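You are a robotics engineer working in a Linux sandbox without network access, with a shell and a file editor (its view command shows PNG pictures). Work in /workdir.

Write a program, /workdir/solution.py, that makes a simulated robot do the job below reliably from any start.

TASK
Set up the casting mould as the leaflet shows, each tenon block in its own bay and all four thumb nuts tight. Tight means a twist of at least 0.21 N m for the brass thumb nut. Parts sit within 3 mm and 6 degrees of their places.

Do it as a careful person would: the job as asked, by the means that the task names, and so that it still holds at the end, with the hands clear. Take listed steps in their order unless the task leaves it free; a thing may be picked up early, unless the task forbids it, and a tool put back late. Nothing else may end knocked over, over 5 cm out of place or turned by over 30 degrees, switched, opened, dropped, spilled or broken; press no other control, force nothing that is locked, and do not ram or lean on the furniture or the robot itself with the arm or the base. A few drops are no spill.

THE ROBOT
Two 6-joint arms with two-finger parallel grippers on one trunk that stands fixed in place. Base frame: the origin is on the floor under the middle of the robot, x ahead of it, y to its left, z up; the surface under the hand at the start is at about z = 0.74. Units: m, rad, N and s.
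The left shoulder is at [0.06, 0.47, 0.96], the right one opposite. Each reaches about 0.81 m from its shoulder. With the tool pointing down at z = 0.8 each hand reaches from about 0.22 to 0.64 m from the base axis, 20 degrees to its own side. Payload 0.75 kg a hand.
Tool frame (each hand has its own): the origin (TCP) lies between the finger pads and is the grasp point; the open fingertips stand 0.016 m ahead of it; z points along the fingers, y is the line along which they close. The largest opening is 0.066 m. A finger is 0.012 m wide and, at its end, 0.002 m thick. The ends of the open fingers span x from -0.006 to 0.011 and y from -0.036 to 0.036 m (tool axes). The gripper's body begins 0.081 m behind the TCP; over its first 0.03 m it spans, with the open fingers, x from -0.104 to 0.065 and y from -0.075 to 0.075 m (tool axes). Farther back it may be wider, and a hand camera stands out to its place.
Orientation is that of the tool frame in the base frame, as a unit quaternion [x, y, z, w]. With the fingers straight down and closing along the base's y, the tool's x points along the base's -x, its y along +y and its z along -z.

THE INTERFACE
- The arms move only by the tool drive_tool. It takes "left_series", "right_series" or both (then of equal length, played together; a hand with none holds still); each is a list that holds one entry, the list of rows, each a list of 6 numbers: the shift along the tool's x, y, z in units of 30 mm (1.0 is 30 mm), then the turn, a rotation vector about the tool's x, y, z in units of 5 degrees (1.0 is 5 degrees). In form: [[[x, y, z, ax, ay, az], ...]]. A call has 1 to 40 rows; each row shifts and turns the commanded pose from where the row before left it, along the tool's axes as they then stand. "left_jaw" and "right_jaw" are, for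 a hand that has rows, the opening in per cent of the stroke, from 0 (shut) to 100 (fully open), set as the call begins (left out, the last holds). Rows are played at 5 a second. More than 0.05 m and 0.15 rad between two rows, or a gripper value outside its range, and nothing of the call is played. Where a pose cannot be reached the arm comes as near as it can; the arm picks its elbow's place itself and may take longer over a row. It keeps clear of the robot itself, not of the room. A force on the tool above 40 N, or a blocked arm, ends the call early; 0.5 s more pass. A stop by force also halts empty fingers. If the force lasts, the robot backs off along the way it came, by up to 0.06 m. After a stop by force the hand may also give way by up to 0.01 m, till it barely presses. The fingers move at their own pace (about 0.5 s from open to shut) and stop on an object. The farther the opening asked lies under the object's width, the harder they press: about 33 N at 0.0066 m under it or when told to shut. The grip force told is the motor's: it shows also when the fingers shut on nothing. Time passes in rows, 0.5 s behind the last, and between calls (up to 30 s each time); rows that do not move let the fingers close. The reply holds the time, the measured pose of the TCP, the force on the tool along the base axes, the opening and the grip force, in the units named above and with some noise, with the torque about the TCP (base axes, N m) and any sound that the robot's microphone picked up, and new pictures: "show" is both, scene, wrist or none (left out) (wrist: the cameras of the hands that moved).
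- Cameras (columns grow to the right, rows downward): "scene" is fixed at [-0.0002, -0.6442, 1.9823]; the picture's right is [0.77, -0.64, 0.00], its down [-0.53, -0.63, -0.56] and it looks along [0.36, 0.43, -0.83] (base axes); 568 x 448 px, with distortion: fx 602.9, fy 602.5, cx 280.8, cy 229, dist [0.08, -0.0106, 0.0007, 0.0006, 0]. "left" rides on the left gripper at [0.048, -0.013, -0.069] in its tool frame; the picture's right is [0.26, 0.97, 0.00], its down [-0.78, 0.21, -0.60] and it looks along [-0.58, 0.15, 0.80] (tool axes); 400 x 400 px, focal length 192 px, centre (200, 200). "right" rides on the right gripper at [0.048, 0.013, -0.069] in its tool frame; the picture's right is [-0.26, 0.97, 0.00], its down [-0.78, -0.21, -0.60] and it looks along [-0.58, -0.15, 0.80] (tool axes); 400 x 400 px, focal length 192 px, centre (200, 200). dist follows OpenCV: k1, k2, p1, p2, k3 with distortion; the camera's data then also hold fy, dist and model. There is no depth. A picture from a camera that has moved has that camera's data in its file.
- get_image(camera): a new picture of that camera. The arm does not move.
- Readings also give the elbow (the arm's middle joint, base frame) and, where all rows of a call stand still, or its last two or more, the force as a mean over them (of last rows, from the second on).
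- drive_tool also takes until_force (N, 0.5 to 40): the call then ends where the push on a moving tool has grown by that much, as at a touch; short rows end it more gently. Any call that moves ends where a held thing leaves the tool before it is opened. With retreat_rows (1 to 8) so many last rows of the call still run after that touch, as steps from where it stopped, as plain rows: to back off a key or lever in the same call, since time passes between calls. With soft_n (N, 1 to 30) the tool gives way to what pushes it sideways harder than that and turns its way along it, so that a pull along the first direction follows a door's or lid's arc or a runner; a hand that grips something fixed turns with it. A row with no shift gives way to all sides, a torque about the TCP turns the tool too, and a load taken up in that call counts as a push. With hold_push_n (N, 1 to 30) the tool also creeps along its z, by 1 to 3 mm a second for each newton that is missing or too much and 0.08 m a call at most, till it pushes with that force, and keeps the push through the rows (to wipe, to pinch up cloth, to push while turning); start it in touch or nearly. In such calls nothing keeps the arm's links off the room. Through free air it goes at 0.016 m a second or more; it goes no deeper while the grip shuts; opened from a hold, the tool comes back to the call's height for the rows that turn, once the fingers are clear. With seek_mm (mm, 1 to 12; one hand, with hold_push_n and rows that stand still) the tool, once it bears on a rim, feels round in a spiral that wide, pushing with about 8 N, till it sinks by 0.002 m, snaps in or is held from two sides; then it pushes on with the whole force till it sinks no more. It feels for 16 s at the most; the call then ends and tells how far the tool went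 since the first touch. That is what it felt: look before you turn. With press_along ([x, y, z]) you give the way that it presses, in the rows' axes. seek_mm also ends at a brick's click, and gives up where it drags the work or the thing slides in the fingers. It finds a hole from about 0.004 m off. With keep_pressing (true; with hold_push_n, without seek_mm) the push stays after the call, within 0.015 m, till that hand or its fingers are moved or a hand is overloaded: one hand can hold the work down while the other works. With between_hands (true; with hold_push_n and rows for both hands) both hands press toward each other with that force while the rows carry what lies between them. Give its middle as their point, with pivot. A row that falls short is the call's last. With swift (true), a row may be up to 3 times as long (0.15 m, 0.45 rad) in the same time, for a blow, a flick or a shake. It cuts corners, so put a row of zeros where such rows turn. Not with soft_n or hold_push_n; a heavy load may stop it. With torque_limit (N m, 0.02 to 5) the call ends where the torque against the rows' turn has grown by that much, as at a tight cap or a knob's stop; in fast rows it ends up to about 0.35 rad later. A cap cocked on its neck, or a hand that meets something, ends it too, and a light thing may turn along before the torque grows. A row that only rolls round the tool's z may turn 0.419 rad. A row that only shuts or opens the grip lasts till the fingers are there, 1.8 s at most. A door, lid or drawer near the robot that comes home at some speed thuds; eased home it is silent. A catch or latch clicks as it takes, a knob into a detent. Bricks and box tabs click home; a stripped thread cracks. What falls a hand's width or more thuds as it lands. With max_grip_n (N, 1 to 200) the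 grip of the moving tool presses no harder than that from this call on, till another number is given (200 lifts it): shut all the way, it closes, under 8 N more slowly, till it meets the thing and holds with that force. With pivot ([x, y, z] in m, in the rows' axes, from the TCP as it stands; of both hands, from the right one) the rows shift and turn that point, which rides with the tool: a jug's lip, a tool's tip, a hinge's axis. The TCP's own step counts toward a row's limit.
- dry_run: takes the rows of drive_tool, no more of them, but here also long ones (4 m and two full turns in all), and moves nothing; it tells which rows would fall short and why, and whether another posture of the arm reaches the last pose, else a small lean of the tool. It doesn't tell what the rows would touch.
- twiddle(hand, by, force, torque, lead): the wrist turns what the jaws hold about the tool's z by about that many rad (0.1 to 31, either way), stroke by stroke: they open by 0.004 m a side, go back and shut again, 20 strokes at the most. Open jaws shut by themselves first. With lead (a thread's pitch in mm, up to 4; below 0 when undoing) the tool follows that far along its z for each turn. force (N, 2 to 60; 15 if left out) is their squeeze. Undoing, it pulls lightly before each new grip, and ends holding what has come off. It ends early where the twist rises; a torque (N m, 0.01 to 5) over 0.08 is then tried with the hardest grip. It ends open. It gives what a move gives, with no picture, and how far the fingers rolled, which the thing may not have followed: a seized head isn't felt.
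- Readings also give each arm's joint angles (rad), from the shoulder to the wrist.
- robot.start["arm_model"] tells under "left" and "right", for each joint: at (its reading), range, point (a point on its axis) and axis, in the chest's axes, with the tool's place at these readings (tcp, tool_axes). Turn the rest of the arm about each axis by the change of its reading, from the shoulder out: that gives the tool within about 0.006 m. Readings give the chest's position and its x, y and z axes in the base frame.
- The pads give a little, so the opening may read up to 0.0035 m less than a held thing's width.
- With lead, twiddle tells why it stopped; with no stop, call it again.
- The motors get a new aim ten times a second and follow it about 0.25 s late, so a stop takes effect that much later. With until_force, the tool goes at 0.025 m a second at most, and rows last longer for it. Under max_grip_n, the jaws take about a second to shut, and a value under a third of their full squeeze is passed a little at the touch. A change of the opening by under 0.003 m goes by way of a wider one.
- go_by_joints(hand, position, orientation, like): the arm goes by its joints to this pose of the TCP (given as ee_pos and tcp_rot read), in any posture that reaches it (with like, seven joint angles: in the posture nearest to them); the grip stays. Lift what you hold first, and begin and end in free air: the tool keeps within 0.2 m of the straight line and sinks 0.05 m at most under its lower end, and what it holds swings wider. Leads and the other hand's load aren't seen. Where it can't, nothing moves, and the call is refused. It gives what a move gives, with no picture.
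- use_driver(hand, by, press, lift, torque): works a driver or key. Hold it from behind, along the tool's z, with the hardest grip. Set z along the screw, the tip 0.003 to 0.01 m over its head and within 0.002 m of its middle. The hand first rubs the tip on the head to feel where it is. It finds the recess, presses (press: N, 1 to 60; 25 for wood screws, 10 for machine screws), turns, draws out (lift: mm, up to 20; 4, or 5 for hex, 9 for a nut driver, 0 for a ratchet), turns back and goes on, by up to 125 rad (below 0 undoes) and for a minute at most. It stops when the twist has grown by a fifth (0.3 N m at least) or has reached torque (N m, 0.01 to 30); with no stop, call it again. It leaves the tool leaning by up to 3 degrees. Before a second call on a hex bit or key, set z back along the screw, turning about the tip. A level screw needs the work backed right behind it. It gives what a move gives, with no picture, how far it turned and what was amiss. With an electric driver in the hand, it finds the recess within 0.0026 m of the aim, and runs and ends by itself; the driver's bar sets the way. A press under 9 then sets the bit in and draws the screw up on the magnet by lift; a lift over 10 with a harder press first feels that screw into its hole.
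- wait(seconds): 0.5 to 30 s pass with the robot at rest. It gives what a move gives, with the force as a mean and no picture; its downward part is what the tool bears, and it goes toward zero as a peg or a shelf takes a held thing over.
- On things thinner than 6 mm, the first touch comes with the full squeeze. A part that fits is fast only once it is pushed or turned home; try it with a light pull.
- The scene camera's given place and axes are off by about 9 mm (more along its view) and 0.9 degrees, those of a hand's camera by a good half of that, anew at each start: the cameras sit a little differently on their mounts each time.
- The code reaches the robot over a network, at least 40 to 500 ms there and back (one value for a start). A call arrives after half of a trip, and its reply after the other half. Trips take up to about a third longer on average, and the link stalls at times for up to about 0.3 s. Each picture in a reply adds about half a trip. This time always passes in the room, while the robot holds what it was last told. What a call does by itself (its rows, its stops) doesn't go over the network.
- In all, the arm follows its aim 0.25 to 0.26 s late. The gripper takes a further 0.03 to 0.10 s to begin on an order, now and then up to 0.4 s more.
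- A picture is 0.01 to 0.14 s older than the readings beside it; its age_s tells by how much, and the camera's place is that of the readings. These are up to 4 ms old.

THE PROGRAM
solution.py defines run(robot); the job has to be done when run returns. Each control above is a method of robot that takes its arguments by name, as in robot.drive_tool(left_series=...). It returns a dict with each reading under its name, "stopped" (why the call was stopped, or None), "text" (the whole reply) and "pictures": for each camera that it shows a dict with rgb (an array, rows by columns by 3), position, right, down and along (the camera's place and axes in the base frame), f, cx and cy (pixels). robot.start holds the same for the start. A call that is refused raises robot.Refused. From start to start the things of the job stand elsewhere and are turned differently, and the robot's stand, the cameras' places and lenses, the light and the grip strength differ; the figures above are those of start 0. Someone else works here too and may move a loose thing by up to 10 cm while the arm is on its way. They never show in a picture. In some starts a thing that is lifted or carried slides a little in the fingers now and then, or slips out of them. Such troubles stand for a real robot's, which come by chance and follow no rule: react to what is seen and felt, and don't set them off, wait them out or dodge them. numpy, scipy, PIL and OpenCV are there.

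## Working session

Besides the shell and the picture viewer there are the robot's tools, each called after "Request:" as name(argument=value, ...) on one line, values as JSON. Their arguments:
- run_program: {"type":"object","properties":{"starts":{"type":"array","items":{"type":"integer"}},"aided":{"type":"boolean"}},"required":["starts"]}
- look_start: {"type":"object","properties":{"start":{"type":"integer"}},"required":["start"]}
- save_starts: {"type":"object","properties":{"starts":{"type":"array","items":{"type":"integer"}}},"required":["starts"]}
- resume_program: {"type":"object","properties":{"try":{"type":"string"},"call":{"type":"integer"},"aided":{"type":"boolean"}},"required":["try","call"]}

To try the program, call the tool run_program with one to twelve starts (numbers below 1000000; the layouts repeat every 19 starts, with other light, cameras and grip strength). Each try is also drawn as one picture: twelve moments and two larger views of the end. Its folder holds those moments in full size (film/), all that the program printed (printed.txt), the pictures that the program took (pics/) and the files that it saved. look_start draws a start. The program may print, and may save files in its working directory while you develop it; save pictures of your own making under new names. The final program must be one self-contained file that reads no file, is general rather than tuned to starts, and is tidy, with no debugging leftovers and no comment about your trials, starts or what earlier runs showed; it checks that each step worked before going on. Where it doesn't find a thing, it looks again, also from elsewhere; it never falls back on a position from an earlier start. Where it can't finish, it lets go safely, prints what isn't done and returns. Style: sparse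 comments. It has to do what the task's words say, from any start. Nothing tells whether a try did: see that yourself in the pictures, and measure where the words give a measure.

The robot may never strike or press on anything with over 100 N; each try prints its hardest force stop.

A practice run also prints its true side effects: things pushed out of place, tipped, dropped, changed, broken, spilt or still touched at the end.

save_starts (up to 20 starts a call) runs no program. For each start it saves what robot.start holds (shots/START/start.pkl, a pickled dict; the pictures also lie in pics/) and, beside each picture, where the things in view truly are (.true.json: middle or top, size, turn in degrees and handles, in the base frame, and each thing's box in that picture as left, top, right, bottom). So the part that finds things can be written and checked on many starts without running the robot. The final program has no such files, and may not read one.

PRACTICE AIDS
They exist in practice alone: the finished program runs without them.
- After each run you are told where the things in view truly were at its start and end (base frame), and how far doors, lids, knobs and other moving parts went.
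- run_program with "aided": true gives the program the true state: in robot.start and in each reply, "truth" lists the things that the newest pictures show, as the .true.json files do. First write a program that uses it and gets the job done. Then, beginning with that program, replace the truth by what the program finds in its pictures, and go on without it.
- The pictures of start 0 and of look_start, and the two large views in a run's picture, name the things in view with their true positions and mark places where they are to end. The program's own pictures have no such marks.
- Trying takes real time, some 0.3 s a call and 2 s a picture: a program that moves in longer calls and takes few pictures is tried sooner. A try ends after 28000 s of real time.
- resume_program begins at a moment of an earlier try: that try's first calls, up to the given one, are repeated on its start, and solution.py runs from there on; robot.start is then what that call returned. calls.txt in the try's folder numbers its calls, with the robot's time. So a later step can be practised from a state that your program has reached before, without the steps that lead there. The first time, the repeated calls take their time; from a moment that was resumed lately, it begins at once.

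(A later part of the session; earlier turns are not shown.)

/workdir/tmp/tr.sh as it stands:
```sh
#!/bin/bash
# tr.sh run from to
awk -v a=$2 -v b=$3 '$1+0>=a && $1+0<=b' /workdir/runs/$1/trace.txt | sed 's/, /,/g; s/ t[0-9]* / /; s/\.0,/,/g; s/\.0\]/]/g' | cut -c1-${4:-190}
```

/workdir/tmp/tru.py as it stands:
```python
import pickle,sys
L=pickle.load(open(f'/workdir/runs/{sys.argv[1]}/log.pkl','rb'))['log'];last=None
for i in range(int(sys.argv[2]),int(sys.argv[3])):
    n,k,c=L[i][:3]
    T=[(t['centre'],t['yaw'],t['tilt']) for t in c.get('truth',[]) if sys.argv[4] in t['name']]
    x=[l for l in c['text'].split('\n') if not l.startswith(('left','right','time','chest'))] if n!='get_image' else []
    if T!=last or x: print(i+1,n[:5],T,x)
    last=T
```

```bash
cd /workdir && tmp/tr.sh 043_start2090 0 52 200 | grep -v "look#" | head -20; echo ...; tmp/tr.sh 043_start2090 111 138 200; echo ...; tmp/tr.sh 043_start2090 159 212 200; python3 tmp/tru.py 043_start2090 0 215 "end wall" | cut -c1-220 | head -40
```

```text
29 survey [6,6] [1,1,1,2,4,2,4,4]
29 SNAP blue tenon block at (46,47) mm on the plate
29 plan blue tenon block [56,-402,10] tilt14 right c2.6 lean14 [0,0,-0] stop
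31  confirm True fit0.42 [-0.3,1.3,1.2][4.6,-0.6,0.6]
33  land [1.2]
37  taken [-0,0.1,-3.4][0.2,-0.1,0]
37 put down
41  land [3.1,1.2]
45 SNAP blue tenon block at (46,47) mm on the plate
45 plan blue tenon block [-185,-119,4] tilt0 left c0.5 lean30 [-0,0,0] direct
49  confirm True fit0.42 [0.5,-0.7,0.3][0,-0,0.9]
52  land [1.3,0.8]
...
111  look#17 cam [0.6] dr [0.1] pl [0,0.5,-0]
111  SEATED red tenon block at (-46,47) mm on the plate [0.72,0.72][1.19,1.2] 
111 SNAP end wall at (0,-83) mm on the plate
111 plan end wall [133,255,23] tilt0 left c3.4 lean20 [8,0,15] stop
113  look#18 cam [0.47] dr [0.2] pl [0.4,0.7,-0]
113  confirm True fit0.41 [-0.1,-0.3,0][-0.1,-0,-0.1]
115  land [1]
122  look#19 cam [0.67] dr [0] pl [0.4,0.7,-0] held[0.66,0.67,0.67][0.76,0.76,0.76] [-0.2,-0.8,-0.2][-0.1,-0.7,0.1] at [133,254.6,66.1] w14.9
122  taken [0.8,-0.8,-0.6][-0.1,-0.6,0.1]
122 put down
125  look#20 cam [0.49] dr [0.3] pl [0.4,0.7,-0] held[0.65,0.64,0.65][0.73,0.73,0.73] [0.1,0.1,-0.3][-0,0.2,-0.1] at [-226.8,-38.9,34] w14.9
126  land [0.9]
130 SNAP end wall at (0,-83) mm on the plate
130 plan bay wall [77,66,100] tilt66 left c3.0 lean65 [55,-0,-7] direct
132  look#21 cam [0.68] dr [0.2] pl [0.4,0.7,-0]
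132  confirm True fit0.21 [-9.3,-18.6,-8.8][12.3,-0.2,-22.7]
132 plan bay wall [68,47,91] tilt68 left c3.4 lean57 [63,0,-7] direct
135  look#22 cam [0.61] dr [0.2] pl [-0.4,-0.2,-0]
135  confirm True fit0.28 [47.5,-52.6,-25.1][3.9,-41.7,-93.5]
135 plan end wall [-225,-42,11] tilt0 right c0.4 lean10 [-8,-0,8] direct
138  look#23 cam [0.53] dr [0.3] pl [0.7,0.2,-0.1]
138  confirm True fit0.58 [1.6,0.8,0.2][0.1,0.2,-0.1]
...
159  look#29 cam [0.5,0.56] dr [0.3,0.4] pl [-0.2,0.2,0.1]
159  SEATED end wall at (0,-83) mm on the plate [0.56,0.55][0.64,0.63] 
159 SNAP end wall at (0,83) mm on the plate
159 plan end wall [196,324,11] tilt0 left c17.0 lean16 [-0,-0,6] stop
161  look#31 cam [0.37] dr [0.4] pl [0.7,-1,-0]
161  confirm True fit0.51 [1.1,-0.3,-0.5][-0.1,0.1,-0.2]
166  land [2.4,2.3,2,1.5]
172  look#32 cam [0.36] dr [0.6] pl [0.7,-1,-0] held[0.52,0.52,0.52][0.57,0.57,0.57] [-0.8,-0.4,-1.1][-0.1,-0.7,0.1] at [198.7,322.8,57.3] w15.4
172  taken [-1.4,0.9,-2.9][-13.2,-0.6,1]
172 put down
174 DROP end wall [201,323,75]
176 TROUBLE dropped for practice
176 recover
179  look#33 cam [0.56] dr [0.2] pl [-0.3,-0.1,0]
182  look#34 cam [0.5] dr [0.4] pl [-0,0,-0.1]
182   FLIPPED [225,321,-4] yaw83 tilt90 1
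185  look#35 cam [0.48] dr [0.3] pl [-0,0,-0.1]
187  look#36 cam [0.51] dr [0.3] pl [-0,0,-0.1]
189  look#37 cam [0.49] dr [0.4] pl [-0,0,-0.1]
189  reviewed end wall True [226,322,-4] tilt90 fit0.58 5
192  look#38 cam [0.56] dr [0.2] pl [-0.3,0.1,0]
195  look#39 cam [0.52] dr [0.4] pl [-0.1,-0.1,-0.1]
195 SNAP end wall at (0,83) mm on the plate
197  look#40 cam [0.5] dr [0.2] pl [-0.1,-0.1,-0.1]
199  look#41 cam [0.51] dr [0.4] pl [-0.1,-0.1,-0.1]
201  look#42 cam [0.46] dr [0.4] pl [-0.1,-0.1,-0.1]
201  reviewed end wall True [226,322,-4] tilt90 fit0.58 3
201 TROUBLE no end wall is found within reach
201 recover
204  look#43 cam [0.57] dr [0.2] pl [-0.3,0.1,0]
208  look#44 cam [0.52] dr [0.4] pl [-0.1,-0.4,-0.1]
208 SNAP end wall at (0,83) mm on the plate
210  look#45 cam [0.47] dr [0.1] pl [-0.1,-0.4,-0.1]
1 go_by [([0.691, 0.346, 0.763], -97.0, 0), ([0.628, 0.277, 0.775], -90.0, 0)] []
13 get_i [([0.628, 0.277, 0.775], -90.0, 0)] []
15 get_i [([0.691, 0.346, 0.763], -97.0, 0), ([0.628, 0.277, 0.775], -90.0, 0)] []
49 get_i [([0.628, 0.277, 0.775], -90.0, 0)] []
68 get_i [([0.691, 0.346, 0.763], -97.0, 0), ([0.628, 0.277, 0.775], -90.0, 0)] []
121 drive [([0.691, 0.346, 0.763], -97.0, 0), ([0.628, 0.278, 0.819], -90.0, 1)] []
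123 drive [([0.691, 0.346, 0.763], -97.0, 0), ([0.629, 0.278, 0.822], -90.0, 0)] []
124 drive [([0.691, 0.346, 0.763], -97.0, 0), ([0.269, -0.017, 0.785], -90.0, 2)] []
125 get_i [([0.269, -0.017, 0.785], -90.0, 2)] []
126 drive [([0.271, -0.018, 0.766], -90.0, 1)] []
127 drive [([0.272, -0.02, 0.763], -90.0, 0)] []
132 get_i [([0.691, 0.346, 0.763], -97.0, 0)] []
138 get_i [([0.691, 0.346, 0.763], -97.0, 0), ([0.272, -0.02, 0.763], -90.0, 0)] []
142 drive [([0.691, 0.346, 0.763], -97.0, 0), ([0.273, -0.02, 0.763], -90.0, 1)] []
143 drive [([0.691, 0.346, 0.763], -97.0, 0), ([0.273, -0.022, 0.805], -90.0, 1)] []
145 go_by [([0.691, 0.346, 0.763], -97.0, 0), ([0.274, -0.022, 0.805], -90.0, 1)] []
146 drive [([0.691, 0.346, 0.763], -97.0, 0), ([0.495, -0.063, 0.814], 179.0, 2)] []
147 drive [([0.691, 0.346, 0.763], -97.0, 0), ([0.496, -0.062, 0.814], 179.0, 2)] []
149 get_i [([0.496, -0.062, 0.814], 179.0, 2)] []
150 drive [([0.497, -0.062, 0.797], 180.0, 6)] []
151 drive [([0.498, -0.06, 0.803], 179.0, 6)] []
152 drive [([0.495, -0.061, 0.792], 180.0, 0)] []
161 get_i [([0.691, 0.346, 0.763], -97.0, 0), ([0.495, -0.061, 0.792], 180.0, 0)] []
170 drive [([0.693, 0.346, 0.764], -96.0, 14), ([0.495, -0.061, 0.792], 180.0, 0)] []
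171 drive [([0.693, 0.346, 0.81], -96.0, 14), ([0.495, -0.061, 0.792], 180.0, 0)] []
173 drive [([0.693, 0.346, 0.812], -96.0, 14), ([0.495, -0.061, 0.792], 180.0, 0)] []
174 drive [([0.696, 0.346, 0.828], -96.0, 15), ([0.495, -0.061, 0.792], 180.0, 0)] []
175 drive [([0.721, 0.343, 0.748], -97.0, 90), ([0.495, -0.061, 0.792], 180.0, 0)] []
179 get_i [([0.495, -0.061, 0.792], 180.0, 0)] []
182 get_i [([0.721, 0.343, 0.748], -97.0, 90), ([0.495, -0.061, 0.792], 180.0, 0)] []
```

```bash
cd /workdir && cat src/e_world.py
```

```text
# ---------------------------------------------------------------- finding things

class Sight(View):
    """A view that also knows how strongly each pixel speaks for or against each hue."""

    def sort_colours(self, scene):
        grid = np.mgrid[4:self.size[0]:8, 4:self.size[1]:8].reshape(2, -1).T
        _, stuff, normal, _ = cast(scene + self.hand, self.T[:3, 3], self.rays(grid))
        log = np.log(self.smooth + 12)
        cast_of = log[grid[:, 1], grid[:, 0]] - LOG_COLOUR[stuff]
        wooden = np.isin(stuff, [MATERIAL['table'], MATERIAL['tray']])
        wood = wooden & (normal[:, 2] > 0.9) & (np.ptp(cast_of, axis=1) < 0.3)
        log -= np.median(cast_of[wood], 0) if wood.sum() > 20 else 0
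        u, v, light = log[..., 0] - log[..., 1], log[..., 2] - log[..., 1], log.max(2) - np.log(112)
        glare = np.where((self.smooth.max(2) > 225) & (light > 0.65), (-10 * v).clip(0, 0.4), -1)
        scores = {
            'red': (u - 0.50) / 0.12,
            'green': np.minimum(-u - 0.03, -v - 0.1) / 0.07,
            'blue': (cv2.GaussianBlur(v, (0, 0), 0.8) - 0.18) / 0.1,
            'gold': np.maximum((-v - 0.62) / 0.12, glare),
            'pale': np.minimum.reduce([(0.15 - np.abs(u)) / 0.05, (0.21 - np.abs(v)) / 0.06, (light - 0.05) / 0.1])}
        weight = ((light + 0.9) / 0.3).clip(0, 1)
        dark_grey = (np.hypot(u, v) < 0.17) & (light < -0.35)
        self.hues = {hue: (score.clip(-1, 1) * weight * np.where(dark_grey, 0.3, 1)).astype(np.float32)
                     for hue, score in scores.items()}
        # The plies on the blue block's sides blur to grey, which stands out from wood only.
        wooden = cv2.resize(wooden.reshape(-1, len(range(4, self.size[1], 8))).T.astype(np.uint8), self.size) > 0
        beside_blue = cv2.dilate(cv2.erode(self.hues['blue'], np.ones((2, 2))), np.ones((31, 31))) > 0.5
        plies = beside_blue & (cv2.blur(v - u, (3, 3)) > -0.22) & (cv2.blur(light, (3, 3)) < 0.15)
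        self.hues['blue'] = np.where(plies, np.maximum(self.hues['blue'], 0.6 * wooden), self.hues['blue'])
        ply = np.ones([2 * int(1.6 * MM * self.focus[0] / max(self.T[2, 3] - 0.05, 0.07)) + 1] * 2)
        for block in BLOCKS:
            self.hues[block.hue] = cv2.morphologyEx(self.hues[block.hue], cv2.MORPH_CLOSE, ply)

    def coarse_rays(self):
        return self.rays(np.indices(self.size[::-1] // 2)[::-1].reshape(2, -1).T * 2 + 0.5)

    def render(self, scene):
        """Depth and owner of every pixel, at half resolution."""
        depth, _, _, owner = cast(scene + self.hand, self.T[:3, 3], self.coarse_rays())
        return depth.reshape(self.size[::-1] // 2), owner.reshape(self.size[::-1] // 2)

    def sample(self, points, evidence, depth):
        """The evidence at some points, and which of them are in sight."""
        pixel = np.rint(self.project(points)).astype(int)
        x, y = pixel[..., 0].clip(0, self.size[0] - 1), pixel[..., 1].clip(0, self.size[1] - 1)
        ahead = depth[y // 2, x // 2] > (points - self.T[:3, 3]) @ self.T[:3, 2] - 5 * MM
        seen = (x == pixel[..., 0]) & (y == pixel[..., 1]) & ahead
        return evidence[y, x] * seen, seen

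    def overlap(self, kind, poses, evidence, depth):
        """For each pose of a part: the evidence summed over its outline, and its visible area in pixels."""
        R, p = poses[:, :3, :3].transpose(0, 2, 1), poses[:, None, :3, 3] - self.T[:3, 3]
        points = kind.skin @ R + p
        facing = -np.einsum('nki,nki->nk', kind.normals @ R, points)
        z = np.maximum(points @ self.T[:3, 2], 1e-3)
        found, seen = self.sample(points + self.T[:3, 3], evidence, depth)
        area = kind.areas * facing.clip(0) * self.focus[0] ** 2 / z ** 3 * seen
        return (area * found).sum(1), area.sum(1)


def climb(merit, mean, sigma, count=250, rounds=6):
    """Maximise by sampling ever more closely about the best samples. Gives the best one and its merit."""
    best = np.array([mean], float)
    for k in range(rounds):
        parents = best[RANDOM.integers(len(best), size=count)]
        swarm = np.vstack([best, parents + RANDOM.standard_normal(parents.shape) * sigma * 0.55 ** k])
        merits = merit(swarm)
        best = swarm[np.argsort(-merits)[:12]]
    return best[0], merits.max()


def poses_of(positions, R):
    T = np.tile(np.eye(4), (len(positions), 1, 1))
    T[:, :3, 3], T[:, :3, :3] = positions, R
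    return T


def turns_by(vectors):
    return Rotation.from_rotvec(vectors).as_matrix()


class Ground:
    """Heights of whatever a thing could rest on, round a point."""

    def __init__(self, scene, centre, ignored=(*STUD_BODIES, CLIPS)):
        self.corner = centre[:2] - 0.15
        xy = self.corner + np.indices((101, 101)).reshape(2, -1).T * 3 * MM
        eye = np.array([*centre[:2], 20.0])
        rays = np.column_stack([xy, np.zeros(len(xy))]) - eye
        depth = cast([body for body in scene if body not in ignored], eye, rays)[0]
        self.heights = np.where(np.isfinite(depth), eye[2] * (1 - depth), TABLE_Z).reshape(101, 101)

    def __call__(self, points):
        cell = np.rint((points[..., :2] - self.corner) / (3 * MM)).astype(int).clip(0, 100)
        return self.heights[cell[..., 0], cell[..., 1]]


def overlaps(kind, poses, seen):
    return sum(np.array(view.overlap(kind, poses, evidence, depth)) for view, evidence, depth in seen)


def best_resting(kind, R, near, ground, seen):
    """Where a part that lies in the attitude R covers the most evidence."""
    def poses(x):
        return poses_of(np.column_stack([x[:, :2], ground(x) + kind.depth(R)]), turns_by(x[:, 2:] * UP) @ R)

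    sigma = np.array([*[0.004 + 0.2 * kind.half.max()] * 2, 1.8 if kind.is_round or kind is END_WALL else 1.0])
    effort = (70, 5) if kind.is_round else (150, 7)
    x, _ = climb(lambda x: overlaps(kind, poses(x), seen)[0], (*near[:2], 0), sigma, *effort)
    return poses(x[None])[0]


def best_leaning(kind, start, slant, ground, seen):
    """The pose near a first guess, at any tilt, in which a part touches the ground and covers the most evidence."""
    def poses(x):
        return poses_of(start[:3, 3] + x[:, :3], turns_by(x[:, 3:]) @ start[:3, :3])

    def merit(x):
        T = poses(x)
        rim = kind.rim @ T[:, :3, :3].transpose(0, 2, 1) + T[:, None, :3, 3]
        afloat = np.abs((rim[..., 2] - ground(rim)).min(1))
        score, area = overlaps(kind, T, seen)
        return score / (area.mean() + 1) - 0.015 * (afloat / MM - 1.5).clip(0)

    return poses(climb(merit, np.zeros(6), np.r_[[3 * MM] * 3, [1.5 * slant] * 3], 120, 6)[0][None])[0]


def best_fallen(kind, near, scene, seen):
    """Some poses, at any tilt, in which a long part covers the most evidence round a point."""
    ground = Ground(scene, near, STUD_BODIES)
    points = near * [1, 1, 0] + RANDOM.uniform((-0.14, -0.14, 0), (0.14, 0.14, 0.07), (40000, 3))
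    points[:, 2] += ground(points)
    votes = np.array([view.sample(points, evidence, depth)[0] for view, evidence, depth in seen])
    votes = np.minimum(votes, 2 * votes).sum(0)
    points = points[votes > max(0.45 * votes.max(), 0.3)]
    if len(points) < 20:
        return []
    a, b = points[RANDOM.integers(len(points), size=(2, 2000))]
    spare = (kind.half[0] - norm(b - a, axis=1) / 2)[:, None]
    along = unit(b - a)
    angles = np.column_stack([np.arctan2(along[:, 1], along[:, 0]), -np.arcsin(along[:, 2]), np.arange(len(a))])
    guesses = poses_of((a + b) / 2 + along * spare * RANDOM.uniform(-1, 1, spare.shape),
                       Rotation.from_euler('ZYX', angles).as_matrix())
    guesses = guesses[np.argsort(np.abs(spare[:, 0] - 0.3 * kind.half[0]))[:800]]
    size = overlaps(kind, guesses[:50], seen)[1].mean() + 1

    def merit(T):
        rim = kind.rim @ T[:, :3, :3].transpose(0, 2, 1) + T[:, None, :3, 3]
        above = (rim[..., 2] - ground(rim)) / MM
        flaws = 0.015 * (above.min(1) - 2).clip(0) + 0.08 * (-above - 1).clip(0, 15).mean(1)
        return overlaps(kind, T, seen)[0] / size - flaws

    def improved(T, reach):
        def poses(x):
            return T @ poses_of(x[:, :3], turns_by(x[:, 3:] * [0, 1, 1]) @ turns_by(x[:, 3:] * [1, 0, 0]))

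        sigma = reach * np.array([12 * MM, 6 * MM, 6 * MM, 35 * DEG, 6 * DEG, 6 * DEG])
        return poses(climb(lambda x: merit(poses(x)), np.zeros(6), sigma, 100, 4)[0][None])[0]

    for count, reach in ((6, 1), (3, 0.7), (2, 0.25)):
        guesses = np.array([improved(T, reach) for T in guesses[np.argsort(-merit(guesses))[:count]]])
    best, second = guesses[np.argsort(-merit(guesses))]
    return [best, second] + [best @ pose(R=rot_x(roll * DEG)) for roll in (-22, 22, 90)]


def lying_flat(kind, T, ground):
    """The nearest pose in which a part rests on level ground."""
    up = T[2, :3]
    if kind.is_round:
        ups = [np.r_[unit(up[:2] + 1e-9) * norm(R[2, :2]), (R @ turn[:3, :3])[2, 2]]
               for R in kind.rests for turn in kind.turns]
    else:
        ups = [sign * axis for axis in np.eye(3) if axis @ kind.half < 0.05 for sign in (1, -1)]
    axis = T[:3, :3] @ max(ups, key=lambda candidate: candidate @ up)
    R = rot(unit(np.cross(axis, UP)) * np.arccos(min(axis[2], 1))) @ T[:3, :3]
    level = np.percentile(ground(apply(pose(T[:3, 3], R), kind.rim * 0.9)), 95)
    return pose((*T[:2, 3], level + kind.depth(R)), R)


def find_tray(picture):
    """The working frame in the base frame, from a picture that shows the tray and the plate."""
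    view, cell = Sight(picture), 6 * MM
    x, y = np.meshgrid(np.arange(0.0, 1.1, cell), np.arange(-0.8, 0.8, cell), indexing='ij')
    pixels = view.project(np.dstack([x, y, np.full_like(x, TRAY_HEIGHT + 8 * MM)]))
    log = np.log(view.colours(pixels) + 12)
    yellowish = (log[..., 1] - log[..., 2]).clip(-0.1, 0.5)
    light = log[..., 1] - np.median(log[..., 1])
    wood = (yellowish * (light + 0.3).clip(0, 0.8) * view.inside(pixels)).astype(np.float32)
    gx, gy = np.meshgrid(np.arange(-40, 41) * cell, np.arange(-80, 81) * cell, indexing='ij')
    best = (-1, None)
    for yaw in np.arange(-24, 25, 3) * DEG:
        local = np.dstack([gx, gy, 0 * gx]) @ rot_z(yaw)
        on_tray, on_plate = (((local > body.shape.low) & (local < body.shape.high))[..., :2].all(2)
                             for body in (TRAY, PLATE))
        match = cv2.matchTemplate(wood, (on_tray & ~on_plate).astype(np.float32), cv2.TM_CCOEFF_NORMED)
        i, j = np.unravel_index(match.argmax(), match.shape)
        if match[i, j] > best[0]:
            best = (match[i, j], pose((x[i + 40, j + 80], y[i + 40, j + 80], TRAY_HEIGHT), rot_z(yaw)))
    told, view.T = view.T, inv(best[1]) @ view.T
    _, fit = locate_camera(view, FURNITURE, spread(10, 0.9))
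    ahead = view.project([[0, 0, 0], [0, 0.1, 0], [0, -0.1, 0]])
    view.T = told
    middle, left, right = view.on_level(ahead, TRAY_HEIGHT)
    return pose(middle, rot_z(np.arctan2(right[0] - left[0], left[1] - right[1]))), fit


class World:
    """What is known of the things on the table."""

    def __init__(self):
        self.parts = []

    def scene(self, *without):
        return [body for body in FURNITURE + self.parts if body not in without]

    def loose(self, kind):
        return [part for part in self.parts if part.kind is kind and part.seat is None]

    def find_leaflet(self, views):
        strip = np.array([(0, y, h) for y in range(-205, 206, 10) for h in (-12, 8, 20, 40)]) * MM @ LEAFLET_LEAN.T
        sign = np.tile([-1, 1, 1, 1], len(strip) // 4)
        seen = [(view, view.render(self.scene(LEAFLET, TABLE))[0]) for view in views]

        def merit(x):
            points = strip @ turns_by(x[:, 2:] * UP).transpose(0, 2, 1) + (x * [1, 1, 0] - 7 * MM * UP)[:, None]
            total = 0
            for view, depth in seen:
                pixel = view.project(points)
                u, v = np.rint(pixel).astype(int).clip(0, view.size - 1).transpose(2, 0, 1)
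                total += (view.hues['pale'][v, u] * sign * view.inside(pixel) * np.isinf(depth[v // 2, u // 2])).sum(1)
            return total

        x, _ = climb(merit, (0.2, 0.0, 0.0), np.array([0.015, 0.1, 3 * DEG]), 600, 7)
        LEAFLET.T = pose((*x[:2], -7 * MM), rot_z(x[2]))
        locate_body(LEAFLET, views, self.scene(), spread((5, 8, 1), (0.1, 0.5, 1.2)))

    def coverage(self, part, view):
        """The share of a part's visible outline that has its hue, and that outline's area."""
        hue = view.hues[part.kind.hue]
        points = apply(part.T, part.kind.skin)
        facing = ((part.kind.normals @ part.T[:3, :3].T) * (view.T[:3, 3] - points)).sum(1)
        z = (points - view.T[:3, 3]) @ view.T[:3, 2]
        pixel = view.project(points)
        seen = (facing > 0) & view.inside(pixel, 1) & (z > 0.02)
        if seen.any():
            seen[seen] = cast(self.scene(part) + view.hand, view.T[:3, 3], points[seen] - view.T[:3, 3])[0] > 0.99
        if not seen.any():
            return 0.0, 0.0
        area = (part.kind.areas * facing * view.focus[0] ** 2 / z ** 3)[seen]
        x, y = np.rint(pixel[seen]).astype(int).T
        return np.average(hue[y, x] > 0, weights=area * (0.1 + np.abs(hue[y, x]))), area.sum()

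    def coverage_in(self, part, views):
        share, area = np.array([self.coverage(part, view) for view in views]).T
        return share @ area / max(area.sum(), 1)

    def missing(self):
        return [kind for kind in KINDS if sum(part.kind is kind for part in self.parts) < kind.count]

    def check_racks(self, views):
        for kind, T in RACKED:
            self.parts.append(Part(kind, T.copy()))
        for part in self.parts[::-1]:
            part.fit = locate_body(part, views, self.scene(), spread((1, 2, 0.2), (0.3, 0.3, 0.7)))[1]
            part.racked = True
            if part.fit < 0.22 or self.coverage_in(part, views) < 0.4:
                self.parts.remove(part)

    def absorb(self, view, *spared):
        """Forget the parts that a view shows to be gone, and add those that it shows anew."""
        for part in [part for part in self.parts if part.seat is None and part not in spared]:
            share, area = self.coverage(part, view)
            distance = norm(part.T[:3, 3] - view.T[:3, 3])
            if area > max(2 * part.kind.quarter * (view.focus[0] / distance) ** 2, 60) and distance < 0.45:
                if share < 0.2:
                    self.parts.remove(part)
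                elif len(part.views) == 1:
                    self.refit(part, part.views + [view])
        settled = [part.kind for part in self.parts if part.racked or part.seat]
        self.discover(view, [kind for kind in KINDS if settled.count(kind) < kind.count])

    def discover(self, view, kinds):
        """Add parts of some kinds where a view shows blobs of their hue that nothing known accounts for."""
        scene = self.scene()
        depth, owner = view.render(scene)
        hit = view.T[:3, 3] + view.coarse_rays() * depth.reshape(-1, 1).clip(0, 9)
        near = ((hit > [-0.3, -0.66, -0.02]) & (hit < [0.36, 0.5, 0.2])).all(1).reshape(depth.shape)
        barred = ~near | (owner >= len(scene)) | (owner == scene.index(LEAFLET))
        for hue in ('blue', 'green', 'red', 'pale', 'gold'):
            sought = [kind for kind in kinds if kind.hue == hue]
            if not sought:
                continue
            alike = [k for k, body in enumerate(scene) if body in STUD_BODIES
                     or isinstance(body, Part) and (body.kind.hue == hue or hue in ('pale', 'gold'))]
            known = cv2.dilate((barred | np.isin(owner, alike)).astype(np.uint8), np.ones((3, 3))) > 0
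            evidence = np.where(known.repeat(2, 0).repeat(2, 1), view.hues[hue].clip(max=0), view.hues[hue])
            count, labels, stats, _ = cv2.connectedComponentsWithStats(
                cv2.morphologyEx((evidence > 0.1).astype(np.uint8), cv2.MORPH_OPEN, np.ones((2, 2))))
            for k in sorted(range(1, count), key=lambda k: -stats[k, 4])[:10]:
                blob = np.argwhere((labels == k) & (evidence > 0))[:, ::-1]
                for _ in range(3):
                    part = self.explain(view, sought, blob, evidence, depth) if len(blob) > 14 else None
                    if part is None:
                        break
                    rim = np.rint(view.project(apply(part.T, part.kind.rim))).clip(-9999, 9999).astype(np.int32)
                    covered = cv2.fillConvexPoly(np.zeros(evidence.shape, np.uint8), cv2.convexHull(rim), 1)
                    taken = cv2.dilate(covered, np.ones((5, 5))) > 0
                    evidence[taken] = evidence[taken].clip(max=0)
                    blob = blob[evidence[blob[:, 1], blob[:, 0]] > 0]

    def explain(self, view, kinds, blob, evidence, depth):
        """Add the resting part that best covers a blob of unexplained pixels, if any does."""
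        middle = blob[norm(blob - blob.mean(0), axis=1).argmin()]
        ray, distance = view.rays(middle)[0], depth[middle[1] // 2, middle[0] // 2]
        foot, scale = view.T[:3, 3] + ray * distance, (view.focus[0] / distance) ** 2
        kinds = [kind for kind in kinds if len(blob) > 0.8 * kind.quarter * scale]
        if not kinds:
            return None
        ground, seen, found = Ground(self.scene(), foot), [(view, cv2.GaussianBlur(evidence, (0, 0), 0.8), depth)], []
        for kind in kinds:
            for R in kind.rests:
                T = best_resting(kind, R, foot + ray * kind.depth(R) / ray[2], ground, seen)
                score, area = overlaps(kind, T[None], seen)[:, 0]
                if score > max(0.3 * area, 10) and area > 1.2 * kind.quarter * scale:
                    found.append((score * (1 if R is kind.rests[0] else 0.85), kind, T))
        if not found:
            return None
        _, kind, T = max(found, key=lambda entry: entry[0])
        part, before = Part(kind, T), self.parts
        rivals = self.crossing(part)
        if any(rival.seat or rival.kind.quarter > kind.quarter for rival in rivals):
            return None
        self.parts = [other for other in before if other not in rivals] + [part]
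        if self.refit(part, [view]) < max([0.15] + [0.8 * rival.fit for rival in rivals if rival.kind is kind]):
            self.parts = before
            return None
        return part

    def find_fallen(self, kind, near, views):
        """Add a long part that only several views together reveal, as when it lies on others of its hue."""
        part = Part(kind, pose(near))
        seen = [(view, *self.evidence_for(part, view)) for view in views]
        for part.T in best_fallen(kind, near, self.scene(), seen)[:1]:
            score, area = overlaps(kind, part.T[None], seen)[:, 0]
            if score > max(0.2 * area, 400):
                self.parts.append(part)
                self.review(views, [part])

    def crossing(self, part):
        """The other parts that would share a part's space. A bay wall may reach into an end wall's slot."""
        def enters(a, b):
            return (a.kind, b.kind) != (END_WALL, BAY_WALL) and clearance(apply(a.T, a.kind.skin * 0.6), [b]) < 0

        return [other for other in self.parts if other is not part and (enters(part, other) or enters(other, part))]

    def review(self, views, parts=None):
        """Fit each loose part to the views that show it best, and drop the doubtful and the surplus ones."""
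        for part in parts or [part for part in self.parts if part.seat is None and not part.racked]:
            area = np.array([self.coverage(part, view)[1] for view in views])
            best = [views[k] for k in np.argsort(-area)[:4] if area[k] > 0.08 * area.max()]
            if not best or self.refit(part, best, thorough=True) < 0.15 or self.coverage_in(part, views) < 0.4:
                self.parts.remove(part)
        self.prune()

    def prune(self):
        """Drop surplus and clashing parts, beginning with those that only one view has shown."""
        for part in sorted(self.parts, key=lambda part: (len(part.views) != 1, part.fit)):
            surplus = sum(other.kind is part.kind for other in self.parts) > part.kind.count
            if part.seat is None and not part.racked and (surplus or self.crossing(part)):
                self.parts.remove(part)

    def refit(self, part, views, thorough=False):
        """Sharpen a loose part's pose in some views. Gives the support that its edges find."""
        kind, scene, start = part.kind, self.scene(), part.T
        part.views, part.racked = views, False
        ground, slant, results = Ground(self.scene(part), start[:3, 3]), np.clip(0.2 / kind.half.max(), 2, 15), []

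        def is_level(T):
            points = T[:3, 3] + (kind.rim @ T[:3, :3].T) * np.linspace(0.3, 1, 4)[:, None, None]
            on_clips = kind in LONG and clearance(points * [1, 1, 0], [CLIPS]) < 2 * MM
            return np.ptp(ground(points)) < 2 * MM and not on_clips

        def settle(T):
            part.T = lying_flat(kind, T, ground)
            fit = locate_body(part, views, scene, spread((3, 3, 0.3), (0.2, 0.2, slant)))[1]
            results.append((fit, 0.06 * is_level(part.T) + 0.03 * (part.T[2, 2] > 0.9), part.T))
            return fit * is_level(part.T)

        def polish(T):
            part.T, turn = T, np.kron(np.eye(2), T[:3, :3])
            cov = spread(2, 0.4 * np.array([max(slant, 9), slant, slant]))
            fit = locate_body(part, views, scene, turn @ cov @ turn.T)[1]
            results.append((fit, -0.25 * is_level(part.T), part.T))

        if settle(start) < 0.45 or thorough:
            seen = [(view, *self.evidence_for(part, view)) for view in views]
            rested = [best_resting(kind, R, start[:3, 3], ground, seen) for R in kind.rests]
            order = np.argsort(-overlaps(kind, np.array(rested), seen)[0])
            for T in rested:
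                settle(T)
            if kind in BLOCKS or kind is END_WALL:
                settle(rested[0] @ pose(R=rot_z(np.pi if kind is END_WALL else np.pi / 2)))
            if not all(map(is_level, [start, rested[0]])) or max(result[0] for result in results) < 0.3:
                polish(start)
                starts = (start, rested[0], rested[order[0] or order[1]])
                for T in (best_fallen(kind, start[:3, 3], self.scene(part), seen) if kind in LONG
                          else [best_leaning(kind, T, slant * DEG, ground, seen) for T in starts]):
                    polish(T)
            scores = overlaps(kind, np.array([T for *_, T in results]), seen)[0]
            shares = scores / max(scores.max(), 1)
            results = [(fit, bonus + share, T) for (fit, bonus, T), share in zip(results, shares)]
        part.fit, _, T = max(results, key=lambda result: result[0] + result[1])
        part.T = kind.upright(T)
        if kind is END_WALL:
            self.check_slots(part, views)
        elif kind in BLOCKS and abs(T[2, 0]) < 0.7:
            top = max((kind.upright(T @ pose(R=rot_x(a))) for a in (0, np.pi / 2)), key=lambda face: face[2, 2])
            part.T = top @ pose(R=rot_x(np.pi / 2 * (self.stripes(top, part.views) > 0.06)))
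        return part.fit

    def confirm(self, part, view):
        """Refit a loose part with a close view. Gives whether it is still about there."""
        share, area = self.coverage(part, view)
        if area < 150:
            return True
        if share > 0.65:
            if part.racked:
                locate_body(part, [view], self.scene(), spread((1, 1, 0.2), (0.3, 0.3, 0.7)))
            else:
                self.refit(part, [view] + part.views[:2])
        there = share > 0.65 and self.support(part, view) > 0.3 and self.coverage(part, view)[0] > 0.7
        if not there and share > 0.2:
            there = self.refit(part, [view], thorough=True) > 0.2 and self.coverage(part, view)[0] > 0.6
        if not there:
            self.parts.remove(part)
        elif part.kind is NUT and abs(part.T[2, 2]) > 0.97:
            self.check_hub(part, view)
        return there

    def check_hub(self, nut, view):
        """Find which way up a nut lies. Its hub shows only faintly, but with the hub up its disc lies lower."""
        seen, place, fits, poses = nut.T, nut.T[:3, 3], [], []
        for T, play in ((pose(place), 0.3), (pose(place, rot_x(np.pi)), 0.3), (pose(place - 3 * MM * UP), 4)):
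            nut.T = T
            fits.append(locate_body(nut, [view], self.scene(), spread((3, 3, play), 0.2))[1])
            poses.append(nut.T)
        hub_up = fits[1] - fits[0] + 0.03 * (place[2] - nut.T[2, 3]) / MM > 0.05
        nut.T = seen if hub_up == (seen[2, 2] < 0) else poses[int(hub_up)]

    def check_slots(self, wall, views):
        """Turn an end wall round if the views show its slots on its other side. Gives whether they do."""
        believed, scene, merits = wall.T, self.scene(wall) + [wall], np.zeros(2)
        turn = np.kron(np.eye(2), believed[:3, :3])
        for k in range(2):
            wall.T = believed @ pose(R=rot_z(k * np.pi))
            locate_body(wall, views, scene, turn @ spread((4, 1, 1), 0.5) @ turn.T)
            for view in views:
                edges = Edges(view, [wall], scene + view.hand, 3.0)
                x, y, _ = apply(inv(wall.T), edges.point).T / MM
                in_slot = (np.abs(x[:, None] - SLOTS).min(1) < 5.6) & (y > 0)
                merits[k] += (edges.support() - 0.1) * edges.weight @ in_slot
        backward = merits[1] > merits[0] + 3
        wall.T = wall.T if backward else believed
        return backward

    def support(self, body, view):
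        """How well a body's edges lie on those of a picture, from 0 to 1."""
        edges = Edges(view, [body], self.scene(body) + [body] + view.hand, 3.0)
        return float(np.average(edges.support(), weights=edges.weight)) if len(edges.point) else 0.0

    def judge(self, part, views, fits, poses):
        """Merits of some poses of a part, from the support of their edges and the hue within their outlines."""
        score, area = np.zeros((2, len(poses)))
        for view in views:
            evidence, depth = self.evidence_for(part, view)
            for k, T in enumerate(poses):
                shown = view.render([Body(part.shape, T)])[0] < depth
                score[k], area[k] = score[k] + evidence[::2, ::2][shown].sum(), area[k] + shown.sum()
        return fits + score / max(area.mean(), 30) * (0.1 if part.kind.hue in ('pale', 'gold') else 0.5)

    def is_seated(self, part, seat, views):
        """Whether a part is in a seat, as it is unless the views show it elsewhere or not at all."""
        kind, believed, slant = part.kind, part.T, np.clip(0.1 / part.kind.half.max(), 1, 5)
        part.T = seat.T.copy()
        if sum(self.coverage(part, view)[1] for view in views) < 120:
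            return True
        found = []
        for T, cov in ((seat.T, spread((0.7, 0.7, 0.2), 0.3 * slant)), (believed, spread(3, 2 * slant))):
            part.T = T.copy()
            found.append((locate_body(part, views, self.scene(), cov)[1], part.T))
        part.T = found[0][1]
        shown = self.coverage_in(part, views) > 0.45
        if not shown or found[0][0] < 0.25:
            part.T = believed
            found.append((self.refit(part, views, thorough=True), part.T))
        merits = self.judge(part, views, *zip(*found))
        merits[0] += 0.08 if shown else -1
        part.fit, part.T = found[merits.argmax()]
        if kind is END_WALL and not any(other.kind is BAY_WALL and other.seat for other in self.parts):
            self.check_slots(part, views)
        astray = norm(apply(kind.nearest(part.T, seat.T), kind.rim) - apply(seat.T, kind.rim), axis=1).max()
        return shown and astray < (5 if kind is NUT else 3) * MM

    def evidence_for(self, part, view):
        """A view's evidence for a part, less what other parts account for, and the depth of what may hide it."""
        scene = self.scene(part, TABLE)
        depth, owner = view.render(scene)
        hue = view.hues[part.kind.hue]
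        alike = [k for k, body in enumerate(scene)
                 if body is LEAFLET or body in self.parts and body.kind.hue == part.kind.hue]
        known = np.isin(owner, alike).repeat(2, 0).repeat(2, 1)
        return cv2.GaussianBlur(np.where(known, hue.clip(max=0), hue), (0, 0), 0.8), depth

    @staticmethod
    def stripes(T, views):
        """Contrast of the plies across a block's upper face. They show on its sides, not on its top."""
        x, y = np.meshgrid(np.linspace(-15, 15, 9), np.linspace(-11, 11, 33), indexing='ij')
        points, found = apply(T, np.dstack([x, y, np.full_like(x, 16)]) * MM), [0.0]
        for view in views:
            to_face, pixels = points.reshape(-1, 3) - view.T[:3, 3], view.project(points)
            if view.inside(pixels).all() and norm(pixels[4, 0] - pixels[4, -1]) > 12:
                if (cast(view.hand, view.T[:3, 3], to_face)[0] > 1).all():
                    profile = np.median(np.log(view.colours(pixels) + 12).mean(2), 0)
                    ticks = np.arange(len(profile))
                    found.append((profile - np.polyval(np.polyfit(ticks, profile, 4), ticks)).std())
        return np.median(found[1:] or found)
```

```bash
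cd /workdir && for r in runs/043_* runs/041_* runs/040_*; do [ -f $r/trace.txt ] && awk -v r=$(basename $r) '/ SNAP /{k=$4" "$5} / DROP /{d++} / plan /{p=$4" "$5; if ($4!=substr(k,1,length($4))) print r, "drops",d, $0}' $r/trace.txt | sed 's/, /,/g; s/\.0,/,/g; s/\.0\]/]/g' | cut -c1-150; done; echo; grep -h "confirm" runs/043_*/trace.txt | awk '{print $4,$5}' | sed 's/fit//' | awk '{printf "%s %.1f\n",$1,$2}' | sort | uniq -c
```

```text
043_start2090 drops  130 t228 plan bay wall [77,66,100] tilt66 left c3.0 lean65 [55,-0,-7] direct
043_start2090 drops  132 t234 plan bay wall [68,47,91] tilt68 left c3.4 lean57 [63,0,-7] direct
043_start2092 drops 2 310 t574 plan bay wall [36,256,21] tilt0 left c0.7 lean30 [0,0,7] direct
043_start2092 drops 3 345 t657 plan bay wall [23,233,21] tilt81 left c18.6 lean12 [-63,3,0] stop
043_start2098 drops 1 283 t624 plan bay wall [84,33,27] tilt89 left c17.5 lean28 [-43,3,0] stop
043_start2103 drops 3 660 t1146 plan bay wall [69,-0,43] tilt0 left c1.8 lean30 [46,0,14] direct
043_start2103 drops 3 693 t1215 plan bay wall [23,-0,43] tilt0 left c2.5 lean40 [-36,-0,14] direct
043_start2103 drops 3 714 t1257 plan bay wall [-23,-0,43] tilt0 left c2.4 lean40 [-36,-0,14] direct
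043_start2103 drops 3 731 t1291 plan bay wall [-79,-6,65] tilt21 left c2.3 lean27 [-24,-0,14] direct
043_start2103 drops 3 753 t1328 plan bay wall [70,11,64] tilt16 left c1.5 lean24 [36,0,7] direct
043_start2103 drops 3 755 t1331 plan bay wall [-6,43,91] tilt74 left c16.3 lean43 [-3,-0,1] stop
043_start2103 drops 3 757 t1370 plan bay wall [79,10,52] tilt60 left c17.3 lean47 [-1,2,-0] stop
043_start2103 drops 3 762 t1411 plan bay wall [38,58,117] tilt77 left c2.5 lean52 [-63,0,7] direct
043_start2103 drops 3 770 t1446 plan bay wall [71,9,63] tilt15 left c1.9 lean25 [-46,0,7] direct
043_start2105 drops 1 240 t570 plan bay wall [11,12,43] tilt0 left c0.9 lean30 [-0,-0,14] direct
041_start1906 drops  131 t257 plan bay wall [69,-0,43] tilt0 left c1.9 lean30 [46,-0,7] direct
041_start1906 drops  164 t333 plan bay wall [18,20,27] tilt90 left c16.6 lean5 [-0,4,0] stop
041_start1906 drops  195 t412 plan thumb nut [58,-67,30] tilt70 left c2.3 lean41 [-0,-0,4] direct
040_start1906 drops      plan = plan_for(self.arms,part,self.vacancy(part,seat),self.world.scene(part))

      5 False 0.0
      3 False 0.1
      1 False 0.2
      2 False 0.5
      4 True 0.2
     12 True 0.3
     47 True 0.4
    108 True 0.5
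     77 True 0.6
     30 True 0.7
     11 True 0.8
```

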